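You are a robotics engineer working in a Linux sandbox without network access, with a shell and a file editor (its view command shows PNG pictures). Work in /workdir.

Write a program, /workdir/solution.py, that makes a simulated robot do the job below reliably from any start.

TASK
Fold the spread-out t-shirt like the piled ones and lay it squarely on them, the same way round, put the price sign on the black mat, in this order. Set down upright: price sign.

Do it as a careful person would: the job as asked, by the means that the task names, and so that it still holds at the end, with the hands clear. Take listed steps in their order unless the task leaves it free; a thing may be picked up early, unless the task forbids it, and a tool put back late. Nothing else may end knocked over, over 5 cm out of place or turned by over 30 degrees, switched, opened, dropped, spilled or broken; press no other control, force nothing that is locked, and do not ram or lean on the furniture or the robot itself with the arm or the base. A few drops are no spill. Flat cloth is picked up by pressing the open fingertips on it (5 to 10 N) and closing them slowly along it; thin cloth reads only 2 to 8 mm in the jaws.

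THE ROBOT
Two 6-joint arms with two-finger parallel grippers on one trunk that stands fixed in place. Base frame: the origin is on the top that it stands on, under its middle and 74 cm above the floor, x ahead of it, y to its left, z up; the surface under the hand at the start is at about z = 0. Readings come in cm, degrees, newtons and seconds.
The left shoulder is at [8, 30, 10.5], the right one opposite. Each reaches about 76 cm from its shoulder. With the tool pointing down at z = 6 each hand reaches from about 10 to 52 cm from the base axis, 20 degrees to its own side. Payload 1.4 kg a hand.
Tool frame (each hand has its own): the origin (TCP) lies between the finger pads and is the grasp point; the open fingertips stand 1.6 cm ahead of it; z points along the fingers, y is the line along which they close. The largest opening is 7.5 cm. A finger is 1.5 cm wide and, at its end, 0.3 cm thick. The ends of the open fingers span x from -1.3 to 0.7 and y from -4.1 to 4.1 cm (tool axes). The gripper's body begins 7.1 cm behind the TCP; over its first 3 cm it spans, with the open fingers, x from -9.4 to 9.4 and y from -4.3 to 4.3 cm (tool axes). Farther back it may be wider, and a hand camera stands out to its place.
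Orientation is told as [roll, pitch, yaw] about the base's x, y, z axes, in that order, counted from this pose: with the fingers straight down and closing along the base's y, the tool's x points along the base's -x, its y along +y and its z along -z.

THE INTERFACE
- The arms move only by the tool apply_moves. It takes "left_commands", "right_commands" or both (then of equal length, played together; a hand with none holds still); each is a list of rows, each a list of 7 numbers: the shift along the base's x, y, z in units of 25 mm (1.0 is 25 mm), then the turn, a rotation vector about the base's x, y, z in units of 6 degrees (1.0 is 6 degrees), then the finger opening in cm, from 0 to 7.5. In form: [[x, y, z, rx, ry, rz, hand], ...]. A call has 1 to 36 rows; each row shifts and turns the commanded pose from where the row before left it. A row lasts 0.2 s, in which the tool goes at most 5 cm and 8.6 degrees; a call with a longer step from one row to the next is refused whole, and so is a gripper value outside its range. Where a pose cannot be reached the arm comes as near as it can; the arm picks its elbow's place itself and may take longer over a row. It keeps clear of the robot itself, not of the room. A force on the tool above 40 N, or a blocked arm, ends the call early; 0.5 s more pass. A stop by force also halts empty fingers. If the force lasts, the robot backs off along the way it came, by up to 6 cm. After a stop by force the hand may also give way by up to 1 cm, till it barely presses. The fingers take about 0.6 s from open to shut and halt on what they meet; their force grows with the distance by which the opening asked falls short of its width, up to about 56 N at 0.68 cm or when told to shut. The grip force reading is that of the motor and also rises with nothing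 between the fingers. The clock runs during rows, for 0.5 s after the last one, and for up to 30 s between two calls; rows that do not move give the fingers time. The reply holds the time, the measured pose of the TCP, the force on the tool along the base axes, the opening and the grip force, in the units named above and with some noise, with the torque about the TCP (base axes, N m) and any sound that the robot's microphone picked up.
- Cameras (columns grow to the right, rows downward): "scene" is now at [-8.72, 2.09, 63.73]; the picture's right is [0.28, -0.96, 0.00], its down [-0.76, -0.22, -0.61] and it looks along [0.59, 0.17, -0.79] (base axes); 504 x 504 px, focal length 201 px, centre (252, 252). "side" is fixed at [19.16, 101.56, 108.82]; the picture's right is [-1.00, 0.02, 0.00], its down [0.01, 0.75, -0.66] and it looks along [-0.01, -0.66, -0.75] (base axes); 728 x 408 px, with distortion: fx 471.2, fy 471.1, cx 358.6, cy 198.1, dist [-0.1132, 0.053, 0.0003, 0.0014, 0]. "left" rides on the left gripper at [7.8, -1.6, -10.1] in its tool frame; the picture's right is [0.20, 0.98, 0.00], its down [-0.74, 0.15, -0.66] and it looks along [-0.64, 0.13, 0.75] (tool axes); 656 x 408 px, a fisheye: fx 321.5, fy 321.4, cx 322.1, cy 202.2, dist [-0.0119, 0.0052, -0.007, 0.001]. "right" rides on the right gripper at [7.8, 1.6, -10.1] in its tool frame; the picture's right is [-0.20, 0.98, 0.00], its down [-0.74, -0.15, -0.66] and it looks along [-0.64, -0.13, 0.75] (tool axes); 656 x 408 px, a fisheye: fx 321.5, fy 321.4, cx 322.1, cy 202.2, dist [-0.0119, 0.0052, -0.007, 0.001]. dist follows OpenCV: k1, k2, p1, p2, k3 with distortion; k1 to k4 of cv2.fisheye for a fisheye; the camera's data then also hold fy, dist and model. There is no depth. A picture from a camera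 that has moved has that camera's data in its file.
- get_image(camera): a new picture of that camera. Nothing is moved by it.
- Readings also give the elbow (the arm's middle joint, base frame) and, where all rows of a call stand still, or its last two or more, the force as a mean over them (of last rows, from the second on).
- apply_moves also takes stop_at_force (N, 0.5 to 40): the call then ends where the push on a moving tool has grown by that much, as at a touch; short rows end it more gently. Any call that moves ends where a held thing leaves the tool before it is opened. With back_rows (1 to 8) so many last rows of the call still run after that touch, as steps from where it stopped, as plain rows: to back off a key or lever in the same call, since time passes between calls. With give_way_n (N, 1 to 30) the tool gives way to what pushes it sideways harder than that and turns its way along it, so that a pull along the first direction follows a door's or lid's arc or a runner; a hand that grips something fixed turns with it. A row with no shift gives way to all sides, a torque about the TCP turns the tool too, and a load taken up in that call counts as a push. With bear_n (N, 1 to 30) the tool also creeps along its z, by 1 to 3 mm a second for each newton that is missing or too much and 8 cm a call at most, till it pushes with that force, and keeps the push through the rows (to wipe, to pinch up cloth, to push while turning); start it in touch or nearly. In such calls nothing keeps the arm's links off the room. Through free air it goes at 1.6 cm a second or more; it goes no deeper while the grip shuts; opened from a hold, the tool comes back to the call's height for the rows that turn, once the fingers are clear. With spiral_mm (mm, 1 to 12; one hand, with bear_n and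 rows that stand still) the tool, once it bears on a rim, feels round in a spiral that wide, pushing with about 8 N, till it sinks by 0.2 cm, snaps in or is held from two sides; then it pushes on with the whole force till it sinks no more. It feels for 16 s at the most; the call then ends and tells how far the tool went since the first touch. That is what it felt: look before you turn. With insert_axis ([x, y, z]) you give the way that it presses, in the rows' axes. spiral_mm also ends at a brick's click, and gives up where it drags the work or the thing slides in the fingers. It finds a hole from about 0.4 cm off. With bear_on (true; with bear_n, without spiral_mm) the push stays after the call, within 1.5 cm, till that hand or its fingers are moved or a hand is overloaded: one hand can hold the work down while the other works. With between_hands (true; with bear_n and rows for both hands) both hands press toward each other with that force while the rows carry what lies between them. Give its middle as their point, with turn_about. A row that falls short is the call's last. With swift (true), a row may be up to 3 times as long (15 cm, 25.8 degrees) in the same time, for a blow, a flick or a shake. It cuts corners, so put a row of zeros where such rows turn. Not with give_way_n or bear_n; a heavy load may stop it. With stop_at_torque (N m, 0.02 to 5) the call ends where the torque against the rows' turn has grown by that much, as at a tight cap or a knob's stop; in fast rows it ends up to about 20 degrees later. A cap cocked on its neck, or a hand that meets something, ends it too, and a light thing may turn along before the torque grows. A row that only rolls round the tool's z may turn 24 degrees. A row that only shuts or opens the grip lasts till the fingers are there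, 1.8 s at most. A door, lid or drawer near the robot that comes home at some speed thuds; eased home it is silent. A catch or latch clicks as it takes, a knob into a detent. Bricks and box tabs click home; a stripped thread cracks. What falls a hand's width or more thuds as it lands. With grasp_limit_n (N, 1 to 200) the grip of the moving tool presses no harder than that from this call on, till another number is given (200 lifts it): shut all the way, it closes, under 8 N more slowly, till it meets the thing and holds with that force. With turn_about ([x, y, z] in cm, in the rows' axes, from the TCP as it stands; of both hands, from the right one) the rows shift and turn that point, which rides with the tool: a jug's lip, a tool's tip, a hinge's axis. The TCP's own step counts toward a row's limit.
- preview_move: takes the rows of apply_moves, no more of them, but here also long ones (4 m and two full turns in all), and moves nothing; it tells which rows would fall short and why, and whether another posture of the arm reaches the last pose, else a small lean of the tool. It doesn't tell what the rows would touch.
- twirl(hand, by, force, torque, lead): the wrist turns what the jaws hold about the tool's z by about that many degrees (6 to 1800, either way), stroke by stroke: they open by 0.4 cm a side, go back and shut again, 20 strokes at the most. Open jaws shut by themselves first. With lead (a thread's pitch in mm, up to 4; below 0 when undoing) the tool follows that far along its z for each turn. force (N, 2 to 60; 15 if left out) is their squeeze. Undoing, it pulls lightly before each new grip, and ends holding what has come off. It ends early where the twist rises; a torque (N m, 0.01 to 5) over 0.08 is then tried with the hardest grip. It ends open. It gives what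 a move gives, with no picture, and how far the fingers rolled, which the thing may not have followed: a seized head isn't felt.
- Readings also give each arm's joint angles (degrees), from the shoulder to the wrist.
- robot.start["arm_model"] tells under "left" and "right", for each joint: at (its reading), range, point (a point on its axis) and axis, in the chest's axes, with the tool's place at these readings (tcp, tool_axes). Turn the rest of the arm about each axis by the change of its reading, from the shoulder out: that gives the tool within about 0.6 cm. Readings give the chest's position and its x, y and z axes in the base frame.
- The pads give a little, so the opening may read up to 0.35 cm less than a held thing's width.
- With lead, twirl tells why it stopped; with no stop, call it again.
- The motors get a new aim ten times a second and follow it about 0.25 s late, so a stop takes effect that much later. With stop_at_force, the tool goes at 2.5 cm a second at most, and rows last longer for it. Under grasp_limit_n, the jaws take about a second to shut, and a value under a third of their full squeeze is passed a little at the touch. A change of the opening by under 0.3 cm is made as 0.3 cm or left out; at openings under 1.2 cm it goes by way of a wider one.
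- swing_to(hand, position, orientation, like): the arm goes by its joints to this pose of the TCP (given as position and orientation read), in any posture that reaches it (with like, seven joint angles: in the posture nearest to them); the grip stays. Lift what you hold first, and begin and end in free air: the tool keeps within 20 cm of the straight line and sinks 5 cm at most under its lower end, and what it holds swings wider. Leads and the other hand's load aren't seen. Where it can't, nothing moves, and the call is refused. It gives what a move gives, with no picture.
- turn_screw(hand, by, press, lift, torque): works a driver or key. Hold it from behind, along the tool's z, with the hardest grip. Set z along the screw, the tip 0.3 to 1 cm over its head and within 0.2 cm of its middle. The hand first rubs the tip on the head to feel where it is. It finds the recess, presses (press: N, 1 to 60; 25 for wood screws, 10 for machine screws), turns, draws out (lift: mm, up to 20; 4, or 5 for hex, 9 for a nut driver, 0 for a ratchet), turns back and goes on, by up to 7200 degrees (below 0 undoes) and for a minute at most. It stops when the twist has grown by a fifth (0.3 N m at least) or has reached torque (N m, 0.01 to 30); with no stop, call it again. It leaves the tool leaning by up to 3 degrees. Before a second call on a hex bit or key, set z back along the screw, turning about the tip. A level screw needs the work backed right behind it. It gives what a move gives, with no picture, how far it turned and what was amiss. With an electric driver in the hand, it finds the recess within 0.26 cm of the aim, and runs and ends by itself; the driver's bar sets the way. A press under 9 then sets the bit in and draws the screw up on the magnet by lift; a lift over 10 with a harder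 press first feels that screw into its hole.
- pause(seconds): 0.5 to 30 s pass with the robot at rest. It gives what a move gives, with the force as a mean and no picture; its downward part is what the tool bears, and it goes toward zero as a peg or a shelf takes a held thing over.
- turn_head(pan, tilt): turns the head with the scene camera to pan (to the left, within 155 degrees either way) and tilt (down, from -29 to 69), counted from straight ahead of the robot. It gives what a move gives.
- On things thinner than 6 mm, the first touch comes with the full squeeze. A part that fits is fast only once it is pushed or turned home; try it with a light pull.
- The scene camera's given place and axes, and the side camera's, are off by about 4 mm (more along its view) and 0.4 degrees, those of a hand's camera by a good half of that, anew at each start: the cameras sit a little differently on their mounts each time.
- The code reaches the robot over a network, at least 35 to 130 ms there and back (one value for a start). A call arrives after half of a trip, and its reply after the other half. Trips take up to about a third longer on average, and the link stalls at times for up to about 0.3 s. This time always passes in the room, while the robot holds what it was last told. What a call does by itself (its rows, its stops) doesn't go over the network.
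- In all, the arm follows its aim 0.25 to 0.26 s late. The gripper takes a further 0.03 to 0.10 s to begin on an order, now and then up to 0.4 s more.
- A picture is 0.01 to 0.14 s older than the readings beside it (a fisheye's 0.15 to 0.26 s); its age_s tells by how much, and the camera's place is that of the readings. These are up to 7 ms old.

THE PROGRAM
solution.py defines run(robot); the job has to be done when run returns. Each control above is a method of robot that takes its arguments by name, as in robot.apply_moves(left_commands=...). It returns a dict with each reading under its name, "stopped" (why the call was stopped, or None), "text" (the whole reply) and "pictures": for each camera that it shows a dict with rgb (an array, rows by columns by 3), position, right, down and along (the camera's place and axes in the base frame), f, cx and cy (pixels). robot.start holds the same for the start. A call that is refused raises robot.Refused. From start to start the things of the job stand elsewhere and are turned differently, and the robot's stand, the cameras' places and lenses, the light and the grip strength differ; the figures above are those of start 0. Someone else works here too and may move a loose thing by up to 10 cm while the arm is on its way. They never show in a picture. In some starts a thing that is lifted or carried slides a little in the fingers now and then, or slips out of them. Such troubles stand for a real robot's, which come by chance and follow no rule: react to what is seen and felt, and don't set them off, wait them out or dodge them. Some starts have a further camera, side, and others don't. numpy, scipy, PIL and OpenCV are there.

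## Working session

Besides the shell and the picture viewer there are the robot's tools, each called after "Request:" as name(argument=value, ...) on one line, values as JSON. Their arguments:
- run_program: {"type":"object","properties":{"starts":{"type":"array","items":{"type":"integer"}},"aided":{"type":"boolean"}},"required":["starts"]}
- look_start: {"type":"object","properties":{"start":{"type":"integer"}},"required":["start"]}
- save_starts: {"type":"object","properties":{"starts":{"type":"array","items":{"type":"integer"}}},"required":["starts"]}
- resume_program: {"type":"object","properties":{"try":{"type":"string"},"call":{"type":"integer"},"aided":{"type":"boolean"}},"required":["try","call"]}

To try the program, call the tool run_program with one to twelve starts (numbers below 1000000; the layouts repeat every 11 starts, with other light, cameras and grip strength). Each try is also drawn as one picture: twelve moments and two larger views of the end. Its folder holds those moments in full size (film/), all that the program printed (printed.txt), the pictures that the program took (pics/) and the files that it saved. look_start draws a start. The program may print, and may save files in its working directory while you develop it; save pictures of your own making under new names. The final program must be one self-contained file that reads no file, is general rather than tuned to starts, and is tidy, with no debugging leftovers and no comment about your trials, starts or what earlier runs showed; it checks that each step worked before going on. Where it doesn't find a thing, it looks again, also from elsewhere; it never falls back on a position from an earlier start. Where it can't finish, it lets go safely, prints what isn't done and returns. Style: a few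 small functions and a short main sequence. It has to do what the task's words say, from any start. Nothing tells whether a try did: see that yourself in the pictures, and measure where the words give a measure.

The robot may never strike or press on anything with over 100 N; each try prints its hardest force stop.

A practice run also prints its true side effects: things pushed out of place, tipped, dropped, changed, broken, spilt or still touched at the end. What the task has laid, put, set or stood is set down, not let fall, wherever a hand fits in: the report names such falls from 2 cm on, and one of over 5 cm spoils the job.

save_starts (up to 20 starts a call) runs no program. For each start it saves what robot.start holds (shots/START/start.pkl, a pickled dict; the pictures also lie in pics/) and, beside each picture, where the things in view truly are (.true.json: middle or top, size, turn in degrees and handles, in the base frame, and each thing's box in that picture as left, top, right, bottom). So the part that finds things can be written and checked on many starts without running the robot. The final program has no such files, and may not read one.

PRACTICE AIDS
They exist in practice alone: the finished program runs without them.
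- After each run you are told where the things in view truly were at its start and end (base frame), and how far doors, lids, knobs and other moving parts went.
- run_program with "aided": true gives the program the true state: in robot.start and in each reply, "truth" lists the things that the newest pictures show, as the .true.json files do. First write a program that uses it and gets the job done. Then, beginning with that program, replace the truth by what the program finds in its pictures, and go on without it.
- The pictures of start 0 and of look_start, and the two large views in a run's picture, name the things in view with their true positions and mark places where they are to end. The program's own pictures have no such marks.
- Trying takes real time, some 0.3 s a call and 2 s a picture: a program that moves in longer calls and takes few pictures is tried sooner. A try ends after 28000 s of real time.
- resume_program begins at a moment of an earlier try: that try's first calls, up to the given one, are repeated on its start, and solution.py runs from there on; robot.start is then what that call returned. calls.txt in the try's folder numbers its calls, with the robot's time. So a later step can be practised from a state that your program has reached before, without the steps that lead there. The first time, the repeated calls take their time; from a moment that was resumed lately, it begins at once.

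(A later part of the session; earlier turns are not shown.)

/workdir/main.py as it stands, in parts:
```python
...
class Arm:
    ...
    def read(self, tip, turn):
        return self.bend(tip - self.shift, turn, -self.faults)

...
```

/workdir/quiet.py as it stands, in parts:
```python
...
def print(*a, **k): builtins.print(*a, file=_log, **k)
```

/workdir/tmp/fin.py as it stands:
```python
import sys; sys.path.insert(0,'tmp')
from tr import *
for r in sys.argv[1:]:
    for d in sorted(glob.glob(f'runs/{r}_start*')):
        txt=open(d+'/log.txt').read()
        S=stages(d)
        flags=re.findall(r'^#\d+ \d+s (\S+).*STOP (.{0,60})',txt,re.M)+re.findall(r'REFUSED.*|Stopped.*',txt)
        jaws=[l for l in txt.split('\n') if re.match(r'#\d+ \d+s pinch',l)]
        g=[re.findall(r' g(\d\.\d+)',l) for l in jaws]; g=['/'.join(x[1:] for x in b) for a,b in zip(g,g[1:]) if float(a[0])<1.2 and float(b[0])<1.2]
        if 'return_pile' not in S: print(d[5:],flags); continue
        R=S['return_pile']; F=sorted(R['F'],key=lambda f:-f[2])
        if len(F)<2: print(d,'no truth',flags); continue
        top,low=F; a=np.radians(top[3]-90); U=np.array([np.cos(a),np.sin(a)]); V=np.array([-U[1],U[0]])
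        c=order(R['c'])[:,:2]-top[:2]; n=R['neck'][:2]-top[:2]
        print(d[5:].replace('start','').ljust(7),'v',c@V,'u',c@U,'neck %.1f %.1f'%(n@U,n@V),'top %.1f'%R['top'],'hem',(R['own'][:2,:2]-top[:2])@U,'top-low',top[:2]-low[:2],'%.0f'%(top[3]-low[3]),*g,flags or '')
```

Request:
run_program(starts=[33,35,36,38,40,41,42,43,44,46,47,48], aided=true)

```text
start 33: the program ran to its end; ended at 407 s after 224 calls; force stops 0; side effects: none; picture: runs/037_start33/film.png
truly, at the start (base frame, cm): red t-shirt middle [34.5, 12.1, 0.2], its own corners (two of the hem, then the upper outer ends) [[59.9, -0.9, 0.2], [54.9, 32.0, 0.2], [19.4, 35.4, 0.3], [26.9, -14.5, 0.3]], the middle of its top edge [14.4, 9.1, 0.2], 100% lying open; price sign middle [16.4, -16.8, 3.0], turned 103.0 degrees; black mat top [21.0, 47.0, 0.2], turned 90.0 degrees; folded red t-shirt middle [44.2, 52.2, 3.1], turned 91.0 degrees; folded red t-shirt middle [43.1, 52.9, 1.0], turned 89.0 degrees
truly, at the end (base frame, cm): red t-shirt middle [43.9, 55.2, 5.2], its own corners (two of the hem, then the upper outer ends) [[35.1, 49.8, 5.0], [36.5, 59.9, 5.1], [38.4, 50.5, 5.3], [38.1, 57.2, 4.9]], the middle of its top edge [31.8, 56.3, 4.3], 31% lying open; price sign middle [20.9, 47.2, 3.2], turned -90.0 degrees; black mat top [21.0, 47.0, 0.2], turned 90.0 degrees; folded red t-shirt middle [43.1, 54.7, 3.1], turned 86.0 degrees; folded red t-shirt middle [42.3, 54.4, 1.0], turned 89.0 degrees

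start 35: the program ran to its end; ended at 469 s after 227 calls; force stops 0; side effects: none; picture: runs/037_start35/film.png
truly, at the start (base frame, cm): red t-shirt middle [31.8, 7.8, 0.2], its own corners (two of the hem, then the upper outer ends) [[55.8, -7.6, 0.2], [54.0, 25.6, 0.2], [19.0, 32.4, 0.3], [21.6, -18.0, 0.3]], the middle of its top edge [11.5, 6.7, 0.2], 100% lying open; price sign middle [10.7, -14.0, 3.0], turned -60.0 degrees; black mat top [21.0, 47.0, 0.2], turned 90.0 degrees; folded red t-shirt middle [44.2, 52.2, 3.1], turned 91.0 degrees; folded red t-shirt middle [43.1, 52.9, 1.0], turned 89.0 degrees
truly, at the end (base frame, cm): red t-shirt middle [44.5, 54.2, 5.3], its own corners (two of the hem, then the upper outer ends) [[35.2, 50.6, 5.2], [37.2, 58.6, 5.0], [38.8, 49.4, 5.5], [40.4, 59.4, 5.1]], the middle of its top edge [32.7, 53.9, 4.3], 29% lying open; price sign middle [20.5, 47.8, 3.2], turned 91.0 degrees; black mat top [21.0, 47.0, 0.2], turned 90.0 degrees; folded red t-shirt middle [43.0, 53.2, 3.1], turned 87.0 degrees; folded red t-shirt middle [42.3, 53.4, 1.0], turned 87.0 degrees

start 36: the program ran to its end; ended at 303 s after 148 calls; force stops 3, the hardest at 40 N; side effects: none; picture: runs/037_start36/film.png
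truly, at the start (base frame, cm): red t-shirt middle [35.4, 11.7, 0.2], its own corners (two of the hem, then the upper outer ends) [[59.7, -3.3, 0.2], [57.3, 29.9, 0.2], [22.2, 36.0, 0.3], [25.8, -14.3, 0.3]], the middle of its top edge [15.2, 10.2, 0.2], 100% lying open; price sign middle [2.1, -13.1, 3.0], turned -128.0 degrees; black mat top [21.0, 47.0, 0.2], turned 90.0 degrees; folded red t-shirt middle [44.2, 52.2, 3.1], turned 91.0 degrees; folded red t-shirt middle [43.1, 52.9, 1.0], turned 89.0 degrees
truly, at the end (base frame, cm): red t-shirt middle [23.2, 10.7, 1.6], its own corners (two of the hem, then the upper outer ends) [[25.5, 6.9, 0.1], [25.5, 15.3, 0.1], [18.6, 7.1, 0.5], [22.4, 11.8, 0.1]], the middle of its top edge [11.8, 13.5, 0.2], 28% lying open; price sign middle [2.1, -13.1, 3.0], turned -128.0 degrees; black mat top [21.0, 47.0, 0.2], turned 90.0 degrees; folded red t-shirt middle [45.0, 49.3, 3.1], turned 97.0 degrees; folded red t-shirt middle [43.6, 49.5, 1.0], turned 94.0 degrees

start 38: the program ran to its end; ended at 388 s after 210 calls; force stops 0; side effects: none; picture: runs/037_start38/film.png
truly, at the start (base frame, cm): red t-shirt middle [31.8, 12.5, 0.2], its own corners (two of the hem, then the upper outer ends) [[55.5, -3.4, 0.2], [54.4, 29.8, 0.2], [19.5, 37.3, 0.3], [21.1, -13.1, 0.3]], the middle of its top edge [11.5, 11.8, 0.2], 100% lying open; price sign middle [1.6, -12.9, 3.0], turned -110.0 degrees; black mat top [21.0, 47.0, 0.2], turned 90.0 degrees; folded red t-shirt middle [44.2, 52.2, 3.1], turned 91.0 degrees; folded red t-shirt middle [43.1, 52.9, 1.0], turned 89.0 degrees
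truly, at the end (base frame, cm): red t-shirt middle [43.7, 54.4, 5.1], its own corners (two of the hem, then the upper outer ends) [[34.3, 49.6, 4.9], [35.1, 60.0, 5.2], [37.7, 52.6, 5.1], [37.1, 55.6, 4.9]], the middle of its top edge [32.3, 55.4, 4.3], 31% lying open; price sign middle [20.8, 46.3, 3.2], turned 90.0 degrees; black mat top [21.0, 47.0, 0.2], turned 90.0 degrees; folded red t-shirt middle [43.5, 52.7, 3.1], turned 88.0 degrees; folded red t-shirt middle [42.8, 52.7, 1.0], turned 88.0 degrees

start 40: the program ran to its end; ended at 447 s after 392 calls; force stops 0; side effects: none; picture: runs/037_start40/film.png
truly, at the start (base frame, cm): red t-shirt middle [30.3, 8.9, 0.2], its own corners (two of the hem, then the upper outer ends) [[53.7, -7.5, 0.2], [53.3, 25.8, 0.2], [18.9, 33.9, 0.2], [19.1, -16.4, 0.3]], the middle of its top edge [10.1, 8.7, 0.2], 100% lying open; price sign middle [2.7, -16.4, 3.0], turned 53.0 degrees; black mat top [21.0, 47.0, 0.2], turned 90.0 degrees; folded red t-shirt middle [44.2, 52.2, 3.1], turned 91.0 degrees; folded red t-shirt middle [43.1, 52.9, 1.0], turned 89.0 degrees
truly, at the end (base frame, cm): red t-shirt middle [44.3, 54.1, 5.3], its own corners (two of the hem, then the upper outer ends) [[35.2, 49.2, 4.8], [36.0, 57.4, 5.1], [40.2, 51.0, 5.0], [40.7, 58.2, 5.0]], the middle of its top edge [32.5, 54.6, 3.9], 28% lying open; price sign middle [20.8, 46.2, 3.2], turned -91.0 degrees; black mat top [21.0, 47.0, 0.2], turned 90.0 degrees; folded red t-shirt middle [44.4, 52.7, 3.1], turned 87.0 degrees; folded red t-shirt middle [42.9, 52.8, 1.0], turned 87.0 degrees

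start 41: the program ran to its end; ended at 428 s after 227 calls; force stops 1, the hardest at 40 N; side effects: none; picture: runs/037_start41/film.png
truly, at the start (base frame, cm): red t-shirt middle [31.0, 8.1, 0.2], its own corners (two of the hem, then the upper outer ends) [[56.4, -4.9, 0.2], [51.4, 28.0, 0.2], [15.9, 31.4, 0.3], [23.4, -18.5, 0.3]], the middle of its top edge [10.9, 5.1, 0.2], 100% lying open; price sign middle [10.0, -11.1, 3.0], turned 103.0 degrees; black mat top [21.0, 47.0, 0.2], turned 90.0 degrees; folded red t-shirt middle [44.2, 52.2, 3.1], turned 91.0 degrees; folded red t-shirt middle [43.1, 52.9, 1.0], turned 89.0 degrees
truly, at the end (base frame, cm): red t-shirt middle [43.6, 54.8, 5.3], its own corners (two of the hem, then the upper outer ends) [[34.7, 49.4, 5.1], [36.4, 59.0, 5.1], [39.1, 54.1, 5.5], [39.6, 52.2, 6.1]], the middle of its top edge [31.8, 54.5, 4.2], 30% lying open; price sign middle [20.6, 47.6, 3.2], turned -90.0 degrees; black mat top [21.0, 47.0, 0.2], turned 90.0 degrees; folded red t-shirt middle [43.2, 53.5, 3.1], turned 89.0 degrees; folded red t-shirt middle [42.2, 53.4, 1.0], turned 89.0 degrees

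start 42: the program ran to its end; ended at 447 s after 262 calls; force stops 2, the hardest at 40 N; side effects: none; picture: runs/037_start42/film.png
truly, at the start (base frame, cm): red t-shirt middle [35.3, 10.4, 0.2], its own corners (two of the hem, then the upper outer ends) [[58.7, -5.9, 0.2], [58.1, 27.4, 0.2], [23.4, 35.4, 0.3], [24.3, -15.0, 0.3]], the middle of its top edge [15.0, 10.0, 0.2], 100% lying open; price sign middle [4.0, -15.4, 3.0], turned -16.0 degrees; black mat top [21.0, 47.0, 0.2], turned 90.0 degrees; folded red t-shirt middle [44.2, 52.2, 3.1], turned 91.0 degrees; folded red t-shirt middle [43.1, 52.9, 1.0], turned 89.0 degrees
truly, at the end (base frame, cm): red t-shirt middle [44.2, 52.1, 5.3], its own corners (two of the hem, then the upper outer ends) [[35.6, 48.0, 4.9], [36.6, 57.0, 5.1], [38.2, 48.6, 5.4], [39.8, 53.8, 4.6]], the middle of its top edge [32.3, 51.5, 4.1], 29% lying open; price sign middle [21.1, 46.3, 3.2], turned 89.0 degrees; black mat top [21.0, 47.0, 0.2], turned 90.0 degrees; folded red t-shirt middle [44.1, 51.3, 3.1], turned 90.0 degrees; folded red t-shirt middle [43.2, 51.4, 1.0], turned 89.0 degrees

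start 43: the program ran to its end; ended at 433 s after 250 calls; force stops 0; side effects: none; picture: runs/037_start43/film.png
truly, at the start (base frame, cm): red t-shirt middle [34.0, 10.3, 0.2], its own corners (two of the hem, then the upper outer ends) [[58.8, -3.8, 0.2], [55.3, 29.3, 0.2], [19.9, 34.2, 0.3], [25.2, -16.0, 0.3]], the middle of its top edge [13.8, 8.2, 0.2], 100% lying open; price sign middle [0.3, -15.2, 3.0], turned 38.0 degrees; black mat top [21.0, 47.0, 0.2], turned 90.0 degrees; folded red t-shirt middle [44.2, 52.2, 3.1], turned 91.0 degrees; folded red t-shirt middle [43.1, 52.9, 1.0], turned 89.0 degrees
truly, at the end (base frame, cm): red t-shirt middle [44.0, 53.1, 5.3], its own corners (two of the hem, then the upper outer ends) [[35.7, 47.3, 4.8], [34.7, 56.3, 5.1], [39.7, 51.4, 5.3], [39.3, 54.4, 4.9]], the middle of its top edge [32.7, 56.9, 4.3], 31% lying open; price sign middle [20.0, 46.4, 3.2], turned -91.0 degrees; black mat top [21.0, 47.0, 0.2], turned 90.0 degrees; folded red t-shirt middle [43.5, 52.4, 3.1], turned 83.0 degrees; folded red t-shirt middle [42.4, 52.1, 1.0], turned 88.0 degrees

start 44: the program ran to its end; ended at 416 s after 224 calls; force stops 0; side effects: none; picture: runs/037_start44/film.png
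truly, at the start (base frame, cm): red t-shirt middle [34.5, 12.1, 0.2], its own corners (two of the hem, then the upper outer ends) [[59.9, -0.9, 0.2], [54.9, 32.0, 0.2], [19.4, 35.4, 0.3], [26.9, -14.5, 0.3]], the middle of its top edge [14.4, 9.1, 0.2], 100% lying open; price sign middle [16.4, -16.8, 3.0], turned 103.0 degrees; black mat top [21.0, 47.0, 0.2], turned 90.0 degrees; folded red t-shirt middle [44.2, 52.2, 3.1], turned 91.0 degrees; folded red t-shirt middle [43.1, 52.9, 1.0], turned 89.0 degrees
truly, at the end (base frame, cm): red t-shirt middle [43.8, 53.2, 5.3], its own corners (two of the hem, then the upper outer ends) [[36.3, 46.9, 4.7], [37.0, 54.8, 5.0], [39.1, 49.3, 5.2], [39.8, 55.6, 5.0]], the middle of its top edge [31.2, 53.5, 3.2], 30% lying open; price sign middle [21.3, 47.6, 3.2], turned -89.0 degrees; black mat top [21.0, 47.0, 0.2], turned 90.0 degrees; folded red t-shirt middle [43.5, 53.0, 3.1], turned 86.0 degrees; folded red t-shirt middle [41.9, 52.1, 1.0], turned 89.0 degrees

start 46: the program ran to its end; ended at 475 s after 242 calls; force stops 0; side effects: none; picture: runs/037_start46/film.png
truly, at the start (base frame, cm): red t-shirt middle [31.8, 7.8, 0.2], its own corners (two of the hem, then the upper outer ends) [[55.8, -7.6, 0.2], [54.0, 25.6, 0.2], [19.0, 32.4, 0.3], [21.6, -18.0, 0.3]], the middle of its top edge [11.5, 6.7, 0.2], 100% lying open; price sign middle [10.7, -14.0, 3.0], turned -60.0 degrees; black mat top [21.0, 47.0, 0.2], turned 90.0 degrees; folded red t-shirt middle [44.2, 52.2, 3.1], turned 91.0 degrees; folded red t-shirt middle [43.1, 52.9, 1.0], turned 89.0 degrees
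truly, at the end (base frame, cm): red t-shirt middle [42.8, 54.9, 5.4], its own corners (two of the hem, then the upper outer ends) [[33.8, 50.7, 5.0], [32.7, 59.3, 5.1], [38.1, 51.8, 5.3], [37.0, 56.4, 4.7]], the middle of its top edge [31.9, 57.0, 4.8], 28% lying open; price sign middle [21.4, 46.9, 3.2], turned 90.0 degrees; black mat top [21.0, 47.0, 0.2], turned 90.0 degrees; folded red t-shirt middle [42.8, 54.5, 3.1], turned 88.0 degrees; folded red t-shirt middle [41.9, 54.5, 1.0], turned 88.0 degrees

start 47: the program ran to its end; ended at 437 s after 232 calls; force stops 1, the hardest at 40 N; side effects: none; picture: runs/037_start47/film.png
truly, at the start (base frame, cm): red t-shirt middle [35.4, 11.7, 0.2], its own corners (two of the hem, then the upper outer ends) [[59.7, -3.3, 0.2], [57.3, 29.9, 0.2], [22.2, 36.0, 0.3], [25.8, -14.3, 0.3]], the middle of its top edge [15.2, 10.2, 0.2], 100% lying open; price sign middle [2.1, -13.1, 3.0], turned -128.0 degrees; black mat top [21.0, 47.0, 0.2], turned 90.0 degrees; folded red t-shirt middle [44.2, 52.2, 3.1], turned 91.0 degrees; folded red t-shirt middle [43.1, 52.9, 1.0], turned 89.0 degrees
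truly, at the end (base frame, cm): red t-shirt middle [43.7, 52.2, 5.4], its own corners (two of the hem, then the upper outer ends) [[36.5, 48.2, 5.1], [34.8, 54.0, 4.9], [39.0, 47.1, 5.5], [40.0, 52.7, 5.4]], the middle of its top edge [31.7, 53.0, 4.3], 29% lying open; price sign middle [21.2, 46.6, 3.2], turned 90.0 degrees; black mat top [21.0, 47.0, 0.2], turned 90.0 degrees; folded red t-shirt middle [42.9, 51.6, 3.1], turned 90.0 degrees; folded red t-shirt middle [41.8, 51.4, 1.0], turned 90.0 degrees

start 48: the program ran to its end; ended at 435 s after 226 calls; force stops 0; side effects: none; picture: runs/037_start48/film.png
truly, at the start (base frame, cm): red t-shirt middle [33.3, 11.3, 0.2], its own corners (two of the hem, then the upper outer ends) [[58.1, -2.8, 0.2], [54.6, 30.3, 0.2], [19.2, 35.2, 0.3], [24.5, -15.0, 0.3]], the middle of its top edge [13.1, 9.2, 0.2], 100% lying open; price sign middle [7.7, -9.5, 3.0], turned -133.0 degrees; black mat top [21.0, 47.0, 0.2], turned 90.0 degrees; folded red t-shirt middle [44.2, 52.2, 3.1], turned 91.0 degrees; folded red t-shirt middle [43.1, 52.9, 1.0], turned 89.0 degrees
truly, at the end (base frame, cm): red t-shirt middle [43.9, 53.4, 5.3], its own corners (two of the hem, then the upper outer ends) [[35.2, 46.5, 4.7], [35.9, 57.9, 5.1], [37.7, 49.8, 5.2], [39.1, 57.1, 5.6]], the middle of its top edge [32.6, 55.8, 3.0], 31% lying open; price sign middle [20.9, 47.4, 3.2], turned 90.0 degrees; black mat top [21.0, 47.0, 0.2], turned 90.0 degrees; folded red t-shirt middle [42.7, 52.4, 1.0], turned 88.0 degrees; folded red t-shirt middle [44.6, 53.1, 3.1], turned 86.0 degrees
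```

```bash
cd /workdir; python3 tmp/fin.py 037 | cut -c1-420; python3 tmp/hs.py 037;  grep -E "fetch_pile|Stopped|SEEN the pile" runs/037_start36/log.txt | cut -c1-200; for s in 41 42 47; do grep -B2 -A1 "force on the tool" runs/037_start$s/log.txt | cut -c1-170; done
```

```text
037_33  v [-10.6   9.9  -7.5   9.8] u [ -8.5 -10.6  11.1  10.9] neck -11.4 0.8 top 7.5 hem [-7.6 -6.9] top-low [0.8 0.3] -3 .48/.46 .29/.32 .71/.67 .78/.80 
037_35  v [-9.1 10.  -7.3  9.3] u [ -8.3 -10.1  11.2  11.4] neck -10.3 0.2 top 7.4 hem [-7.7 -6.1] top-low [ 0.7 -0.2] 0 .36/.43 .29/.32 .50/.65 .65/.72 
037_start36 [('slide<bring', 'stopped in row 22 (left hand): the arm was blocked (arm near'), ('push<fetch_pile', 'stopped in row 3 (left hand): the force on the tool passed i'), ('push<fetch_pile', 'stopped in row 2 (left hand): the force on the tool passed i'), ('push<fetch_pile', 'stopped in row 2 (left hand): the force on the tool passed i'), 'Stopped: the pile does not slide. Not done: lay it on the pile, put th
037_38  v [-9.6 13.1 -7.2  9.8] u [-9.2 -9.4 10.2 10.7] neck -11.3 2.3 top 7.7 hem [-9.1 -8.6] top-low [0.7 0. ] 0 .56/.44 .41/.31 .66/.70 [('pinch<pinch_across<stack', 'stopped in row 6 (right hand): the held thing left the tool;')]
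037_40  v [-7.6 10.6 -7.2 10. ] u [-10.4 -11.2   9.5   8. ] neck -12.0 1.3 top 7.3 hem [-9.  -8.6] top-low [ 1.5 -0.1] 0 .39/.35 .27/.47 .70/.66 .70/.74 
037_41  v [-9.6 10.7 -7.  10.7] u [ -9.1 -10.9  10.4   9.7] neck -11.4 0.8 top 7.6 hem [-8.4 -6.9] top-low [1.  0.1] 0 .46/.46 .38/.38 .52/.61 .75/.78 [('push<return_pile', 'stopped in row 3 (right hand): the force on the tool passed ')]
037_42  v [-9.6 10.5 -7.3  9. ] u [ -9.8 -11.   10.4  10.3] neck -11.8 0.2 top 7.7 hem [-8.5 -7.5] top-low [ 0.9 -0.1] 1 .27/.49 .27/.57 .65/.72 .72/.72 [('push<return_pile', 'stopped in row 4 (right hand): the force on the tool passed '), ('rest<look<look', 'None time_s: 291.6 left_position: [16.47, 57.85, 16.71] left'), ('push<return_pile', 'stopped in row 2 (left hand): the force on the tool passed i'), ('take_sig
037_43  v [-7.9 11.  -7.4  9.8] u [ -9.4 -10.7  10.8   9.8] neck -11.3 3.2 top 7.3 hem [-7.1 -9.2] top-low [1.1 0.3] -5 .51/.35 .29/.29 .54/.45 .67/.77 
037_44  v [-8.1  9.2 -7.1  8.8] u [-11.5 -12.4  11.    9.6] neck -12.3 -0.4 top 7.8 hem [-6.8 -6.6] top-low [1.6 0.9] -3 .27/.57 .36/.51 .66/.75 [('pinch<pinch_across<stack', 'stopped in row 6 (left hand): the held thing left the tool; ')]
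037_46  v [-10.3  10.9  -7.8   9.1] u [-8.4 -9.8 10.5  9. ] neck -11.0 2.1 top 7.4 hem [ -8.9 -10.3] top-low [0.9 0. ] 0 .29/.38 .32/.34 .70/.73 .36/.76 [('slide<bring', 'None time_s: 207.1 left_position: [45.21, 12.21, 12.31] left'), ('draw_back<slide<bring', 'None time_s: 217.6 left_position: [46.41, 10.48, 6.78] left_'), ('rest<look<look', 'None time_s: 218.8 left_position: [45.9, 14.51, 16.07] left_')]
037_47  v [-9.4 10.1 -8.1  9.6] u [ -9.2 -10.3  11.7  10.1] neck -11.2 1.4 top 7.4 hem [-6.4 -8.1] top-low [1.1 0.2] 0 .30/.46 .42/.49 .72/.68 [('push<fetch_pile', 'stopped in row 2 (left hand): the force on the tool passed i'), ('pinch<pinch_across<stack', 'stopped in row 6 (right hand): the held thing left the tool;')]
037_48  v [-8.8 11.5 -8.5  8.7] u [-11.4 -11.1   9.7   9.5] neck -12.2 1.9 top 7.3 hem [-8.9 -9. ] top-low [1.9 0.7] -2 .36/.36 .30/.30 .46/.64 .65/.77 
037_33  tuck yaw   2.4 neck  1.2 | hem-pinch [-2.4 -6.6] hem after [3.4 4.4] | yaw  -2.2   1.7 v -0.3  0.2 span 11.9 12.9 z [6.9 6.6] neck  0.7 -> -0.1
037_35  tuck yaw   4.6 neck  0.6 | hem-pinch [-1.6 -5.3] hem after [2.3 4.4] | yaw  -5.2  -2.1 v -0.6  0.3 span 11.1 12.3 z [6.8 6.7] neck -1.0 -> -0.7
037_38  tuck yaw   3.2 neck  1.8 | hem-pinch [-0.7 -4.4] hem after [1.9 2.6] | yaw  -3.5   0.1 v -0.2  0.1 span 11.9 13.0 z [6.9 6.5] neck  1.3 ->  0.8
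037_40  tuck yaw   2.1 neck  1.0 | hem-pinch [-1.9 -4.2] hem after [2.5 3.4] | yaw  -3.4   1.6 v -0.4  0.4 span 11.0 12.1 z [7.1 7.1] neck  0.7 ->  0.7
037_41  tuck yaw   1.7 neck  1.3 | hem-pinch [-2.6 -8. ] hem after [3.  4.7] | yaw  -3.3  -0.7 v -0.2  0.2 span 11.3 12.3 z [7.  6.6] neck  1.3 ->  0.8
037_42  tuck yaw   1.4 neck  0.4 | hem-pinch [-2.7 -6.5] hem after [3.2 4.3] | yaw  -2.3   3.0 v  0.2  0.2 span 11.4 12.4 z [6.7 5.9] neck  0.7 -> -1.6
037_43  tuck yaw   1.3 neck  1.2 | hem-pinch [-2.8 -2.2] hem after [3.9 1.8] | yaw  -3.3   2.1 v  0.3  0.3 span 11.6 12.6 z [7.  6.1] neck  2.8 ->  2.7
037_44  tuck yaw   0.7 neck  1.9 | hem-pinch [-4.8 -7.2] hem after [5.2 6. ] | yaw  -5.6   1.6 v  0.0  0.3 span 10.5 11.4 z [7.1 7.1] neck  1.6 -> -0.9
037_46  tuck yaw   1.2 neck  2.1 | hem-pinch [-0.4 -2.2] hem after [1.6 0.7] | yaw  -1.3   1.9 v  0.0  0.2 span 11.6 12.8 z [7.1 5.8] neck  2.4 ->  1.6
037_47  tuck yaw   3.9 neck  1.7 | hem-pinch [-0.9 -3.2] hem after [4.8 2.8] | yaw  -6.7   2.7 v  1.3  0.4 span 11.6 12.6 z [6.9 6.8] neck  5.2 ->  0.5
037_48  tuck yaw   5.2 neck  2.7 | hem-pinch [-5.7 -8.1] hem after [2.8 3.4] | yaw  -3.6   1.3 v  0.2 -0.1 span 12.2 13.5 z [6.8 6.3] neck  2.5 ->  0.7
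[-0.29, 1.35, -0.41, 2.29] 1.1445799039556477 0.5519529107207616
  SEEN the pile <[44.8 53.8] a=2.6 23.1x18.1>
#110 250s push<fetch_pile |l [43.7 67.9  5.4] k-2 t21 F[-1  0  1] g7.47
#111 251s push<fetch_pile |l [44.1 68.4  3.4] k-2 t21 F[-5 -4 -1] g7.47
#112 252s touch<push<fetch_pile |l [44.4 68.8  1.9] k-2 t21 F[2 2 2] g7.47
#113 254s touch<push<fetch_pile |l [44.4 68.8  1.5] k-2 t21 F[4 4 6] g7.47
#114 256s touch<push<fetch_pile |l [44.4 68.8  1.6] k-2 t21 F[4 5 6] g7.47
#115 257s push<fetch_pile |l [43.9 66.7  1.5] k-0 t17 F[-10  -7  -2] g7.47
#116 258s push<fetch_pile |l [44.7 64.2  1.4] k-0 t13 F[-4 -4 -1] g7.47
#117 259s push<fetch_pile |l [44.6 61.2  1.7] k-1 t5 F[-4 -3  0] g7.47
#118 260s push<fetch_pile |l [44.5 60.5  1.1] k-1 t4 F[-4 -4 -3] g7.47 STOP stopped in row 3 (left hand): the force on the tool passed its limit at 40 N (the readings are from after the stop); the com
#119 262s push<fetch_pile |l [45.3 64.7 13.2] k-14 t20 F[-1 -2 -3] g7.47
  SEEN the pile <[48.2 50.9] a=11.3 18.2x17.5>
#124 270s push<fetch_pile |l [42.5 64.4  4.7] k-5 t6 F[-2  0 -1] g7.47
#125 270s push<fetch_pile |l [42.9 64.7  3.5] k-5 t6 F[-6 -4 -2] g7.47
#126 272s touch<push<fetch_pile |l [43.1 64.9  1.5] k-5 t6 F[5 6 4] g7.47
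#127 274s touch<push<fetch_pile |l [43.1 64.9  1.5] k-5 t6 F[3 4 4] g7.47
#128 275s push<fetch_pile |l [43.7 62.9  1.8] k-3 t3 F[-8 -9 -2] g7.47
#129 276s push<fetch_pile |l [43.3 62.1  1.3] k-1 t1 F[-6 -6 -2] g7.47 STOP stopped in row 2 (left hand): the force on the tool passed its limit at 40 N (the readings are from after the stop); the com
#130 278s push<fetch_pile |l [42.7 65.8 13.4] k-15 t18 F[6 6 4] g7.47
  SEEN the pile <[46.6 50.9] a=8.2 21.4x18.0>
#135 285s push<fetch_pile |l [43.2 64.8  4.8] k-7 t9 F[-2 -1  0] g7.47
#136 286s push<fetch_pile |l [43.5 65.1  2.9] k-7 t8 F[-9 -8 -2] g7.47
#137 288s touch<push<fetch_pile |l [43.8 65.5  1.6] k-7 t9 F[5 8 6] g7.47
#138 290s touch<push<fetch_pile |l [43.8 65.5  1.6] k-7 t9 F[4 5 5] g7.47
#139 291s push<fetch_pile |l [44.3 63.3  1.7] k-5 t6 F[ -8 -10  -1] g7.47
#140 292s push<fetch_pile |l [44.4 61.1  1.6] k-2 t2 F[4 3 1] g7.47
#141 293s push<fetch_pile |l [44.1 60.8  1.1] k-1 t1 F[-5 -5 -2] g7.47 STOP stopped in row 2 (left hand): the force on the tool passed its limit at 40 N (the readings are from after the stop); the com
#142 295s push<fetch_pile |l [43.6 64.9 13.6] k-15 t19 F[5 4 4] g7.47
  SEEN the pile <[46.7 50.9] a=8.2 21.1x18.0>
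Stopped: the pile does not slide. Not done: lay it on the pile, put the sign on the mat.
#173 335s push<return_pile |r [47.4  3.6  1.4] k-3 t25 F[-8 -9  2] g7.51
#174 336s push<return_pile |r [47.4  4.1  1.4] k-4 t25 F[-3 -8  1] g7.51
#175 338s push<return_pile |r [47.4 10.   2. ] k-10 t31 F[2 4 0] g7.51 STOP stopped in row 3 (right hand): the force on the tool passed its limit at 40 N (the readings ar
#176 339s push<return_pile |r [47.5  4.8 12.3] k-11 t32 F[4 1 0] g7.51
#153 285s push<return_pile |r [48.7  2.   0.4] k-3 t25 F[-11 -10   3] g7.49
#154 286s push<return_pile |r [49.2  3.3  0.6] k-6 t25 F[ 2 -8 13] g7.49
#155 287s push<return_pile |r [50.5  8.8  1.3] k-13 t33 F[-1  3 -1] g7.45 STOP stopped in row 4 (right hand): the force on the tool passed its limit at 40 N (the readings
#156 289s push<return_pile |r [50.1  2.6 12.2] k-13 t32 F[-3 -2 -3] g7.49
--
#167 311s touch<push<return_pile |l [49.2  4.6  0.5] k8 t9 F[ 4 -5  6] g7.49
#168 312s push<return_pile |l [49.3  6.7  0.7] k6 t7 F[-10   7  -2] g7.49
#169 313s push<return_pile |l [49.2  7.8  0.3] k5 t5 F[-1 -1  1] g7.49 STOP stopped in row 2 (left hand): the force on the tool passed its limit at 40 N (the readings are
#170 314s push<return_pile |l [49.8  3.7 13.7] k20 t22 F[ 7 -5  5] g7.49
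#102 198s touch<push<fetch_pile |l [44.3 66.4  1.4] k-2 t18 F[7 5 5] g7.49
#103 198s push<fetch_pile |l [44.1 65.2  1.8] k-1 t15 F[-10  -8  -3] g7.49
#104 200s push<fetch_pile |l [43.9 63.9  1.2] k0 t13 F[-2 -2  0] g7.49 STOP stopped in row 2 (left hand): the force on the tool passed its limit at 40 N (the readings are
#105 202s push<fetch_pile |l [44.6 67.8 13.6] k-13 t28 F[6 4 3] g7.49
```

```bash
cd /workdir; sed -n '/^def push/,/^# The sign/p' tmp/main_025.py | head -40; ls old runs | tr '\n' ' ' | sed 's/_start[0-9]*//g' | tr ' ' '\n' | uniq -c | tr '\n' ' '; echo; grep -l "force on the tool" runs/0[23]*/log.txt | while read f; do grep "force on the tool" $f | cut -c1-75 | sed "s|^|${f:5:11} |"; done
```

```text
def push(bot, s, pile, goal, side, tilt):
    """Pushes the pile by the foot of one side (1 for its left) along a smooth curve to the goal."""
    chord = goal.centre - pile.centre
    share = np.linspace(0, 1, int(np.linalg.norm(chord) / P['seg']) + 2)[:, None]
    first, last = (-side * box.v * np.linalg.norm(chord) for box in (pile, goal))
    points = pile.centre + share ** 2 * (3 - 2 * share) * chord + share * (1 - share) * ((1 - share) * first - share * last)
    courses = 6 * share * (1 - share) * chord + (1 - share) * (1 - 3 * share) * first - share * (2 - 3 * share) * last
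    keys = [(points[0], courses[0], gap) for gap in (5.5, 3.5)] + [(*key, 1.4) for key in zip(points, courses)]
    path = []
    for point, course, gap in keys:
        tip, angle = at(point - way(heading(course)) * (pile.width / 2 + gap), P['pz']), heading(course)
        path.append((tip, bot.arms[s].lean(tip + UP, tool(angle + 90 + 90 * SIDE[s], tilt, angle), True)))
    tip, turn = path[0]
    bot.go({s: bot.route(s, path[0], 14) + [(at(tip, 3), turn, 7.5)]})
    for pose in path:
        if not bot.go({s: [pose]}, 2, exact=True) and bot.now['stopped']:
            break
    tip, turn = bot.aim[s]
    bot.go({s: [(at(tip + side * goal.v * 4, z), turn) for z in (3, 14)]}, 4)


# The sign
      1 old:       1 c0.py       1 c1.py       1 c2.py       1 c3.py       1 e1.py       1 e10.py       1 e2.py       1 e3.py       1 e4.py       1 e5.py       1 e6.py       1 e7.py       1 e8.py       1 e9.py       1 p1.py       1        1 runs:       1 002       2 003       3 004       8 005       1 006       8 007       1 008       1 009       1 010       1 011       1 012       1 013       1 014       4 015       8 016       1 017      12 018      11 021       4 022      12 023       6 024      12 025       8 026      12 027       1 028      12 029       1 030       1 031      12 032      12 033      12 034      12 035       1 036      12 037 
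023_start10 #84 233s push<return_pile |l [53.  35.9  2.7] t25 F[ 1 -1  3] g7.49 STOP st
023_start3/ #60 146s push<fetch_pile |l [42.2 51.5  2.4] t3 F[-5 -4 -2] g7.50 STOP stop
023_start9/ #80 242s push<return_pile |l [48.3 14.4  0.8] t23 F[ 2 -2  0] g7.50 STOP st
023_start9/ #86 258s push<return_pile |l [49.  16.4  0.8] t23 F[ 2 -2  0] g7.50 STOP st
023_start9/ #92 275s push<return_pile |l [50.4 21.6  0.8] t21 F[ 2 -1  0] g7.50 STOP st
025_start10 #99 201s push<return_pile |r [47.  12.2  2.4] k-3 t36 F[3 4 0] g7.47 STOP s
025_start3/ #123 239s push<return_pile |l [46.6 28.9  2.3] k3 t11 F[-3  2  0] g7.50 STO
025_start3/ #136 260s push<return_pile |l [43.7 39.6  2.4] k3 t13 F[-1  2  1] g7.50 STO
025_start5/ #109 245s push<return_pile |l [48.  11.3  0.4] k3 t15 F[-2  2  0] g7.47 STO
025_start5/ #124 270s push<return_pile |l [47.9 33.6  2.1] k4 t12 F[-7  2 -1] g7.47 STO
025_start6/ #112 224s push<return_pile |l [47.9 30.1  2. ] k2 t12 F[-3  1 -1] g7.50 STO
025_start6/ #125 245s push<return_pile |l [44.8 40.9  2.1] k2 t14 F[0 1 0] g7.50 STOP s
025_start7/ #100 242s push<return_pile |r [45.1 12.1  2.4] k-3 t33 F[0 2 0] g7.47 STOP 
025_start7/ #115 266s push<return_pile |l [45.  32.9  2.4] k2 t13 F[-4  2  0] g7.50 STO
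025_start7/ #127 287s push<return_pile |l [45.7 39.8  2.6] k4 t13 F[-7  0 -1] g7.50 STO
025_start8/ #177 354s push<return_pile |l [48.  22.3  0.6] k-1 t14 F[-4  2 -2] g7.45 ST
025_start8/ #189 375s push<return_pile |l [49.2 31.9  2.7] k4 t9 F[-8  2 -1] g7.45 STOP
025_start8/ #199 392s push<return_pile |l [47.9 33.7  0.7] k-0 t14 F[-8  2 -2] g7.45 ST
033_start2/ #148 294s push<return_pile |r [46.4  9.1  1.4] k-5 t30 F[2 4 1] g7.49 STOP 
033_start2/ #157 312s push<return_pile |l [46.   6.1  0.2] k1 t1 F[-3  1  0] g7.46 STOP
033_start3/ #139 260s push<return_pile |l [46.5  5.6  0.4] k1 t1 F[-2  2  0] g7.50 STOP
033_start5/ #92 199s push<fetch_pile |l [42.7 66.8  1.3] k-1 t19 F[1 0 2] g7.47 STOP st
033_start6/ #129 249s push<return_pile |r [48.5  9.   1.2] k-5 t28 F[0 2 0] g7.50 STOP 
035_start19 #184 363s push<return_pile |l [43.6 41.4  0.6] k3 t5 F[-3  0  0] g7.46 STOP
037_start36 #118 260s push<fetch_pile |l [44.5 60.5  1.1] k-1 t4 F[-4 -4 -3] g7.47 STOP
037_start36 #129 276s push<fetch_pile |l [43.3 62.1  1.3] k-1 t1 F[-6 -6 -2] g7.47 STOP
037_start36 #141 293s push<fetch_pile |l [44.1 60.8  1.1] k-1 t1 F[-5 -5 -2] g7.47 STOP
037_start41 #175 338s push<return_pile |r [47.4 10.   2. ] k-10 t31 F[2 4 0] g7.51 STOP
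037_start42 #155 287s push<return_pile |r [50.5  8.8  1.3] k-13 t33 F[-1  3 -1] g7.45 S
037_start42 #169 313s push<return_pile |l [49.2  7.8  0.3] k5 t5 F[-1 -1  1] g7.49 STOP
037_start47 #104 200s push<fetch_pile |l [43.9 63.9  1.2] k0 t13 F[-2 -2  0] g7.49 STOP
```

```bash
cd /workdir; for s in 47 41; do grep -E "(fetch|return)_pile" runs/037_start$s/log.txt | grep -v rest | cut -c1-90 | sed 's/push<//; s/_pile//' | head -42; echo; done
```

```text
#99 193s fetch |l [43.7 65.7  4.8] k-2 t18 F[-5 -4 -3] g7.49
#100 194s fetch |l [44.1 66.1  3.4] k-2 t18 F[-6 -4 -1] g7.49
#101 196s touch<fetch |l [44.3 66.4  1.4] k-2 t18 F[4 3 3] g7.49
#102 198s touch<fetch |l [44.3 66.4  1.4] k-2 t18 F[7 5 5] g7.49
#103 198s fetch |l [44.1 65.2  1.8] k-1 t15 F[-10  -8  -3] g7.49
#104 200s fetch |l [43.9 63.9  1.2] k0 t13 F[-2 -2  0] g7.49 STOP stopped in row
#105 202s fetch |l [44.6 67.8 13.6] k-13 t28 F[6 4 3] g7.49
#110 210s fetch |l [44.4 65.5  4.8] k-2 t18 F[-7 -6 -4] g7.49
#111 211s fetch |l [45.2 66.5  3.8] k-3 t20 F[-3 -2  1] g7.49
#112 213s touch<fetch |l [45.2 66.6  1.6] k-3 t20 F[2 1 2] g7.49
#113 214s touch<fetch |l [45.3 66.7  1.5] k-3 t20 F[4 4 5] g7.49
#114 216s fetch |l [44.4 64.9  1.4] k-0 t15 F[-6 -6 -2] g7.49
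#115 217s fetch |l [44.7 62.5  1.4] k-0 t11 F[-7 -5 -2] g7.49
#116 218s fetch |l [44.8 60.7  1.1] k-1 t7 F[ 7 11  5] g7.49
#117 219s fetch |l [45.2 53.5  0.9] k-1 t4 F[6 7 3] g7.49
#118 220s fetch |l [45.1 50.5  0.8] k-1 t4 F[6 8 3] g7.49
#119 221s fetch |l [44.8 46.6  0.7] k-1 t3 F[6 6 1] g7.49
#120 222s fetch |l [44.7 42.9  0.7] k-1 t3 F[6 6 2] g7.49
#121 223s fetch |l [44.7 39.1  0.6] k-1 t3 F[6 4 1] g7.49
#122 224s fetch |l [44.8 35.2  0.5] k-0 t3 F[6 4 2] g7.49
#123 226s fetch |l [44.7 31.4  0.5] k-0 t2 F[7 2 1] g7.49
#124 227s fetch |l [44.6 27.5  0.5] k0 t1 F[7 3 3] g7.49
#125 228s fetch |l [44.6 23.9  0.5] k0 t1 F[4 2 0] g7.49
#126 229s fetch |l [44.5 19.9  0.7] k-0 t1 F[-6  2 -1] g7.49
#127 230s fetch |l [45.6 23.7 13. ] k-2 t2 F[ 1  0 -2] g7.49
#155 297s return |r [43.7 -5.   3.8] k3 t22 F[6 4 1] g7.49
#156 298s return |r [45.4 -3.9  3.3] k-0 t24 F[-4 -2  0] g7.49
#157 300s touch<return |r [45.9 -3.6  2. ] k-1 t25 F[0 0 2] g7.49
#158 302s touch<return |r [45.9 -3.6  0.5] k-1 t25 F[ 0 -1  4] g7.49
#159 303s touch<return |r [45.9 -3.6  0.5] k-1 t25 F[3 0 7] g7.49
#160 304s return |r [45.8 -3.4  0.5] k-2 t24 F[ 8 -1  8] g7.49
#161 305s return |r [43.6 -0.   0.6] k-2 t23 F[-5 -5  3] g7.49
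#162 306s return |r [43.7  3.4  0.8] k-1 t25 F[-8 -8  1] g7.49
#163 307s return |r [44.1  6.2  0.8] k-1 t25 F[-7 -9  3] g7.49
#164 308s return |r [44.4  9.8  0.7] k-1 t26 F[ -9 -10   0] g7.49
#165 310s return |r [44.8 12.6  0.8] k-1 t34 F[1 0 2] g7.49
#166 312s return |r [44.8  9.9 12.6] k-5 t39 F[ 1  0 -2] g7.49
#171 325s return |l [47.1  8.5  5.5] k0 t0 F[ 1 -2 -1] g7.49
#172 326s return |l [47.3  8.7  3.3] k0 t1 F[ 3 -1  2] g7.49
#173 328s touch<return |l [47.5  8.5  1.5] k1 t1 F[ 2 -3  2] g7.49
#174 329s touch<return |l [47.5  8.5  0.6] k1 t1 F[ 7 -6  8] g7.49
#175 331s touch<return |l [47.5  8.5  0.6] k1 t1 F[ 5 -4  5] g7.49

#120 234s fetch |l [42.8 65.3  5.6] k-3 t18 F[1 2 2] g7.45
#121 235s fetch |l [42.8 65.4  3.8] k-2 t17 F[-1 -1  3] g7.45
#122 237s touch<fetch |l [42.9 65.5  1.7] k-1 t17 F[2 2 2] g7.45
#123 239s touch<fetch |l [42.7 65.4  0.3] k-1 t17 F[8 6 8] g7.45
#124 241s touch<fetch |l [42.7 65.4  0.3] k-1 t17 F[5 4 5] g7.45
#125 242s fetch |l [42.9 63.9  0.5] k-1 t14 F[-10  -8  -2] g7.45
#126 243s fetch |l [43.2 62.2  0.5] k-1 t10 F[0 2 1] g7.45
#127 244s fetch |l [42.9 59.3  0.1] k-1 t6 F[ 6 10  2] g7.45
#128 245s fetch |l [42.9 52.6 -0. ] k-1 t4 F[5 8 3] g7.45
#129 246s fetch |l [43.2 50.1  0. ] k-2 t4 F[6 7 3] g7.45
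#130 247s fetch |l [43.5 46.  -0. ] k-1 t4 F[6 6 4] g7.45
#131 248s fetch |l [44.1 42.3 -0.1] k-1 t3 F[7 5 4] g7.45
#132 249s fetch |l [44.2 38.5 -0.1] k-1 t3 F[5 3 2] g7.45
#133 250s fetch |l [44.8 34.8 -0.1] k-1 t3 F[4 3 1] g7.45
#134 251s fetch |l [45.2 31.  -0.1] k-1 t2 F[3 2 0] g7.45
#135 252s fetch |l [45.4 27.3 -0.1] k-1 t2 F[-4  1 -1] g7.45
#136 253s fetch |l [46.  23.6  0.1] k-1 t2 F[-7  2 -2] g7.45
#137 254s fetch |l [46.4 20.2  0. ] k-1 t2 F[-7  2  0] g7.45
#138 256s fetch |l [47.2 23.7 13.2] k-6 t6 F[-2 -1 -1] g7.45
#166 326s return |r [46.  -4.7  4.8] k1 t24 F[1 0 1] g7.51
#167 327s return |r [47.1 -3.6  2.6] k-0 t25 F[-1 -1  2] g7.51
#168 329s touch<return |r [47.4 -3.4  1.4] k-1 t25 F[0 0 3] g7.51
#169 331s touch<return |r [47.5 -3.3  1.2] k-1 t25 F[ 3 -1  7] g7.51
#170 333s touch<return |r [47.5 -3.3  1.2] k-1 t25 F[-1 -1  6] g7.51
#171 333s return |r [47.4 -3.2  1.2] k-2 t24 F[-1 -6  5] g7.48
#172 334s return |r [46.2  1.   1.3] k-2 t24 F[-7 -7  0] g7.51
#173 335s return |r [47.4  3.6  1.4] k-3 t25 F[-8 -9  2] g7.51
#174 336s return |r [47.4  4.1  1.4] k-4 t25 F[-3 -8  1] g7.51
#175 338s return |r [47.4 10.   2. ] k-10 t31 F[2 4 0] g7.51 STOP stopped in row
#176 339s return |r [47.5  4.8 12.3] k-11 t32 F[4 1 0] g7.51
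#181 353s return |l [46.4  6.8  5.7] k3 t4 F[-7  5 -4] g7.51
#182 354s return |l [47.2  6.6  3.9] k2 t3 F[-13   7  -4] g7.51
#183 356s touch<return |l [47.4  6.5  2.5] k3 t4 F[ 2 -1  3] g7.51
#184 357s touch<return |l [47.5  6.5  0.8] k3 t4 F[ 2 -2  3] g7.51
#185 359s touch<return |l [47.4  6.6  0. ] k2 t3 F[ 7 -6  8] g7.51
#186 361s touch<return |l [47.4  6.6  0. ] k2 t3 F[ 4 -3  5] g7.51
#187 362s return |l [47.4  6.8  0.1] k2 t5 F[ 7 -8  6] g7.51
#188 363s return |l [47.6  9.6  0.1] k2 t7 F[ 6 -9  4] g7.48
#189 364s return |l [48.2 14.3  0.1] k2 t8 F[ 6 -9  6] g7.51
#190 366s return |l [48.4 18.6  0. ] k2 t8 F[ 6 -8  5] g7.51
#191 367s return |l [48.4 22.8  0. ] k2 t8 F[ 6 -6  5] g7.48
#192 368s return |l [47.9 26.5  0. ] k3 t8 F[ 8 -7  5] g7.48
```

```bash
cd /workdir; for d in runs/037_start*  runs/035_start19 runs/033_start{2,3,5,6}; do echo $d $(grep -c "force on the tool" $d/log.txt) $(grep CAL $d/log.txt | cut -c6-66); done; python3 - <<'E'
import numpy as np
G={}; exec(open('main.py').read()+open('model.txt').read(),G)
a=G['Arm'](G['MODEL']['left'],np.array([0,0,10.5])); print(a.upper,a.fore,a.neck,a.out,a.height,a.offset)
E
sed -n 1,60p fake.py
```

```text
runs/037_start33 0 left [ 1.2 1.3 -0.7 -0.2 0.5] [ 0.4 -0.1 0.1] 0.883858882 right [ 1.1 -1.9 1.5 0. 0.4] [ 1.8 -1.2 0.3] 0.98438893
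runs/037_start35 0 left [ 3.3 -1.9 0.1 0.2 -0.8] [ 0.3 -0.1 0.2] 0.896309314 right [-0.3 -0.7 -0.8 -0.3 0.5] [ 0.1 -0.7 0.7] 0.95949074
runs/037_start36 3 left [-1.2 -0.3 1.5 -0.4 -0.3] [1.5 0.8 0.2] 0.842010231718 right [-2.3 -0.6 0.7 0.2 0.2] [ 0.3 -0.5 0.7] 0.98838829
runs/037_start38 0 left [ 0.3 -1.3 -1.7 0.1 -1.4] [-0.6 0.3 0.2] 0.882742032 right [ 3.1 1.9 1.3 -0.1 1.2] [ 0.5 -1. 0.3] 0.94596742
runs/037_start40 0 left [ 1.6 0.4 -1.1 0.2 -0.4] [-0.3 0.2 0.6] 0.899750933 right [ 0.3 3.4 -4.5 0.2 1.3] [-2. -0.7 1. ] 0.95657323
runs/037_start41 1 left [ 1.6 2.1 -1.3 0.5 -0.3] [-0.5 -0. 0.2] 0.932029496 right [-1.2 -0. 1.1 0.4 0.1] [-0.4 -1.1 1. ] 0.92987964
runs/037_start42 2 left [ 1.3 0.9 0.6 -0.2 1. ] [-1. 0.1 -0.4] 0.888691006 right [-1. 1. -0.7 0.7 1.9] [-0.1 -0.8 0.4] 0.98420615
runs/037_start43 0 left [ 0.6 -0.4 0.5 -0.1 -1.3] [ 0.4 -0.2 0. ] 0.882932840 right [-2.1 -0.3 -2.4 0.3 0.3] [-1.7 -1.1 0.4] 0.95534962
runs/037_start44 0 left [ 1.2 1.3 -1. 0.5 0.5] [-0.8 -0.3 0.8] 0.891542930 right [ 0.4 -1.9 1.7 0.4 0.5] [ 0.8 -1.6 -0.1] 0.97493403
runs/037_start46 0 left [ 3.7 -1.7 0. 0. -0.1] [-0.8 -1. 0.7] 0.892536388 right [-0.1 -0.4 -1. 0.1 1.1] [-0.2 -1.5 0.1] 0.93684992
runs/037_start47 1 left [-1.3 -0.5 1.6 -0.3 -0.2] [ 1.5 -0.2 0.2] 0.878213802 right [-1.6 -0.5 0.7 0.4 0.3] [ 0.8 -1. 0.2] 0.99018003
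runs/037_start48 0 left [-0.6 0. -2.2 -0.5 0.3] [-0.5 -0.2 0.1] 0.884674212 right [3.1 1.8 7.4 0.1 2.8] [ 4.3 -1.5 -0.7] 0.9907621247113
runs/035_start19 1 left [ 2.6 2.5 -1. -0. 0.9] [-0.8 0.2 0.4] 0.898686131 right [-0.9 0. 1.2 0.4 1. ] [ 0.8 -0.5 0.3] 0.96197718
runs/033_start2 2 left [ 3.4 -1.9 -0.2 0.6 -1.4] [-0.1 -0.8 0.5] 0.890990702 right [-0.1 -0.4 -0.7 0.1 0.2] [-0.5 -1.2 0.6] 0.98761835
runs/033_start3 1 left [-2.4 -0.5 1.3 0. -1.1] [0.3 0.4 0.1] 0.870487650411 right [-1. -0.3 1. 0.3 1.7] [ 1. -1. 0.1] 0.94023083
runs/033_start5 1 left [ 0.5 -1.2 -1.3 -0.5 -0.6] [-0.5 0.4 0.4] 0.853968253 right [2.6 2.1 0.9 0.3 1.8] [ 0.4 -0.9 0.4] 0.9886524822695
runs/033_start6 1 left [ 2.7 -2.2 1. 0. -0.8] [0.8 0.3 0.1] 0.879172821270 right [0.9 0.8 2.3 0.1 1.1] [ 1.7 -0.2 -0. ] 0.9939189189189
26.40226694812398 25.22452179923338 7.4005148241634 2.000099997500125 10.5 [-4.39296462e+00  3.74363028e-03 -1.82287764e+01]
import numpy as np, json, glob
from kin import *
import kin
from tools import start
def selfclear(side,q):
    C=capsules(side,q); y=30 if side=='left' else -30
    obs=dict(base=(np.array([6,y,0.]),np.array([6,y,10.]),5.),upper=C['upper'],mastfoot=(np.array([0,0,0.]),np.array([0,0,6.]),5.5),mast=(np.array([0,0,8.]),np.array([-12,0,45.]),2.5))
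    return min((round(segd(C[i][0],C[i][1],b[0],b[1])-C[i][2]-b[2],1),i,j) for i in ('body','cam','fing','hand','motor') for j,b in obs.items())
def lowest(side,q):
    P,A=fk(side,q); x,y,z=A.T
    pts=[P-z*7.1+a*x*9.4+b*y*4.3 for a in(-1,1) for b in(-1,1)]+[P-z*10+x*10+b*y*2 for b in (-1,1)]
    return min(p[2] for p in pts)
class Fake:
    class Refused(Exception): pass
    def __init__(s,i,verbose=True):
        s.start=start(i); s.now=dict(s.start); s.t=0; s.thick=.3; s.verbose=verbose; s.worst=[]
        T={}
        for f in glob.glob(f'/workdir/shots/{i}/pics/*.true.json'):
            for t in json.load(open(f))['things']: T[t['name']+str(t.get('centre'))]=t
        s.start['truth']=list(T.values())
        s.P={k:np.array(s.start[k+'_position'],float) for k in('left','right')}; s.A={k:ori(*s.start[k+'_orientation']) for k in s.P}
        s.q={k:np.array(s.start[k+'_joint angles']) for k in s.P}
    def apply_moves(s,left_commands=None,right_commands=None,**o):
        cm={k:v for k,v in(('left',left_commands),('right',right_commands)) if v}
        n=len(next(iter(cm.values()))); assert n<=36 and all(len(v)==n for v in cm.values())
        err=(0,);cl=(99,);sc=(99,);lo=99
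        for i in range(n):
            for k,v in cm.items():
                r=np.array(v[i]); assert np.linalg.norm(r[:3])<=2.001*(3 if o.get('swift') else 1) and np.linalg.norm(r[3:6])*6<=24.01 and 0<=r[6]<=7.5,r
                s.P[k]=s.P[k]+r[:3]*2.5; s.A[k]=Rot.from_rotvec(np.radians(r[3:6]*6)).as_matrix()@s.A[k]
                if r[:6].any():
                    s.q[k],e=ik(k,s.P[k],s.A[k],s.q[k]); err=max(err,(round(e,1),k,i)); sc=min(sc,selfclear(k,s.q[k])+(k,i)); lo=min(lo,lowest(k,s.q[k]))
                s.now[k+'_opening']=max(r[6],s.thick); s.now[k+'_grasp_force']=50 if r[6]<.1 else 0
            cl=min(cl,clearance(s.q['left'],s.q['right'])+(i,))
        s.t+=n*.2+.6
        bad=err[0]>.25 or cl[0]<4 or sc[0]<3.5 or lo<1.5
        if s.verbose or bad: print('   ','!!!' if bad else 'ok ',n,'rows err',*err,'| arms',*cl,'| self',*sc,'| low %.1f'%lo)
        for k in s.P:
            s.now[k+'_position']=list(s.P[k]); s.now[k+'_orientation']=list(Rot.from_matrix(s.A[k]@kin.DOWN).as_euler('xyz',degrees=True)); s.now[k+'_joint angles']=list(s.q[k])
        s.now['time_s']=s.t; s.now['text']=''; s.now['stopped']=None
        return dict(s.now)
    def get_image(s,camera): return {'pictures':{camera:s.start['pictures'][camera]}}
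    def turn_head(s,**k): return dict(s.now)
    def pause(s,**k): return dict(s.now)
    def preview_move(s,**k): return {'text':''}
```

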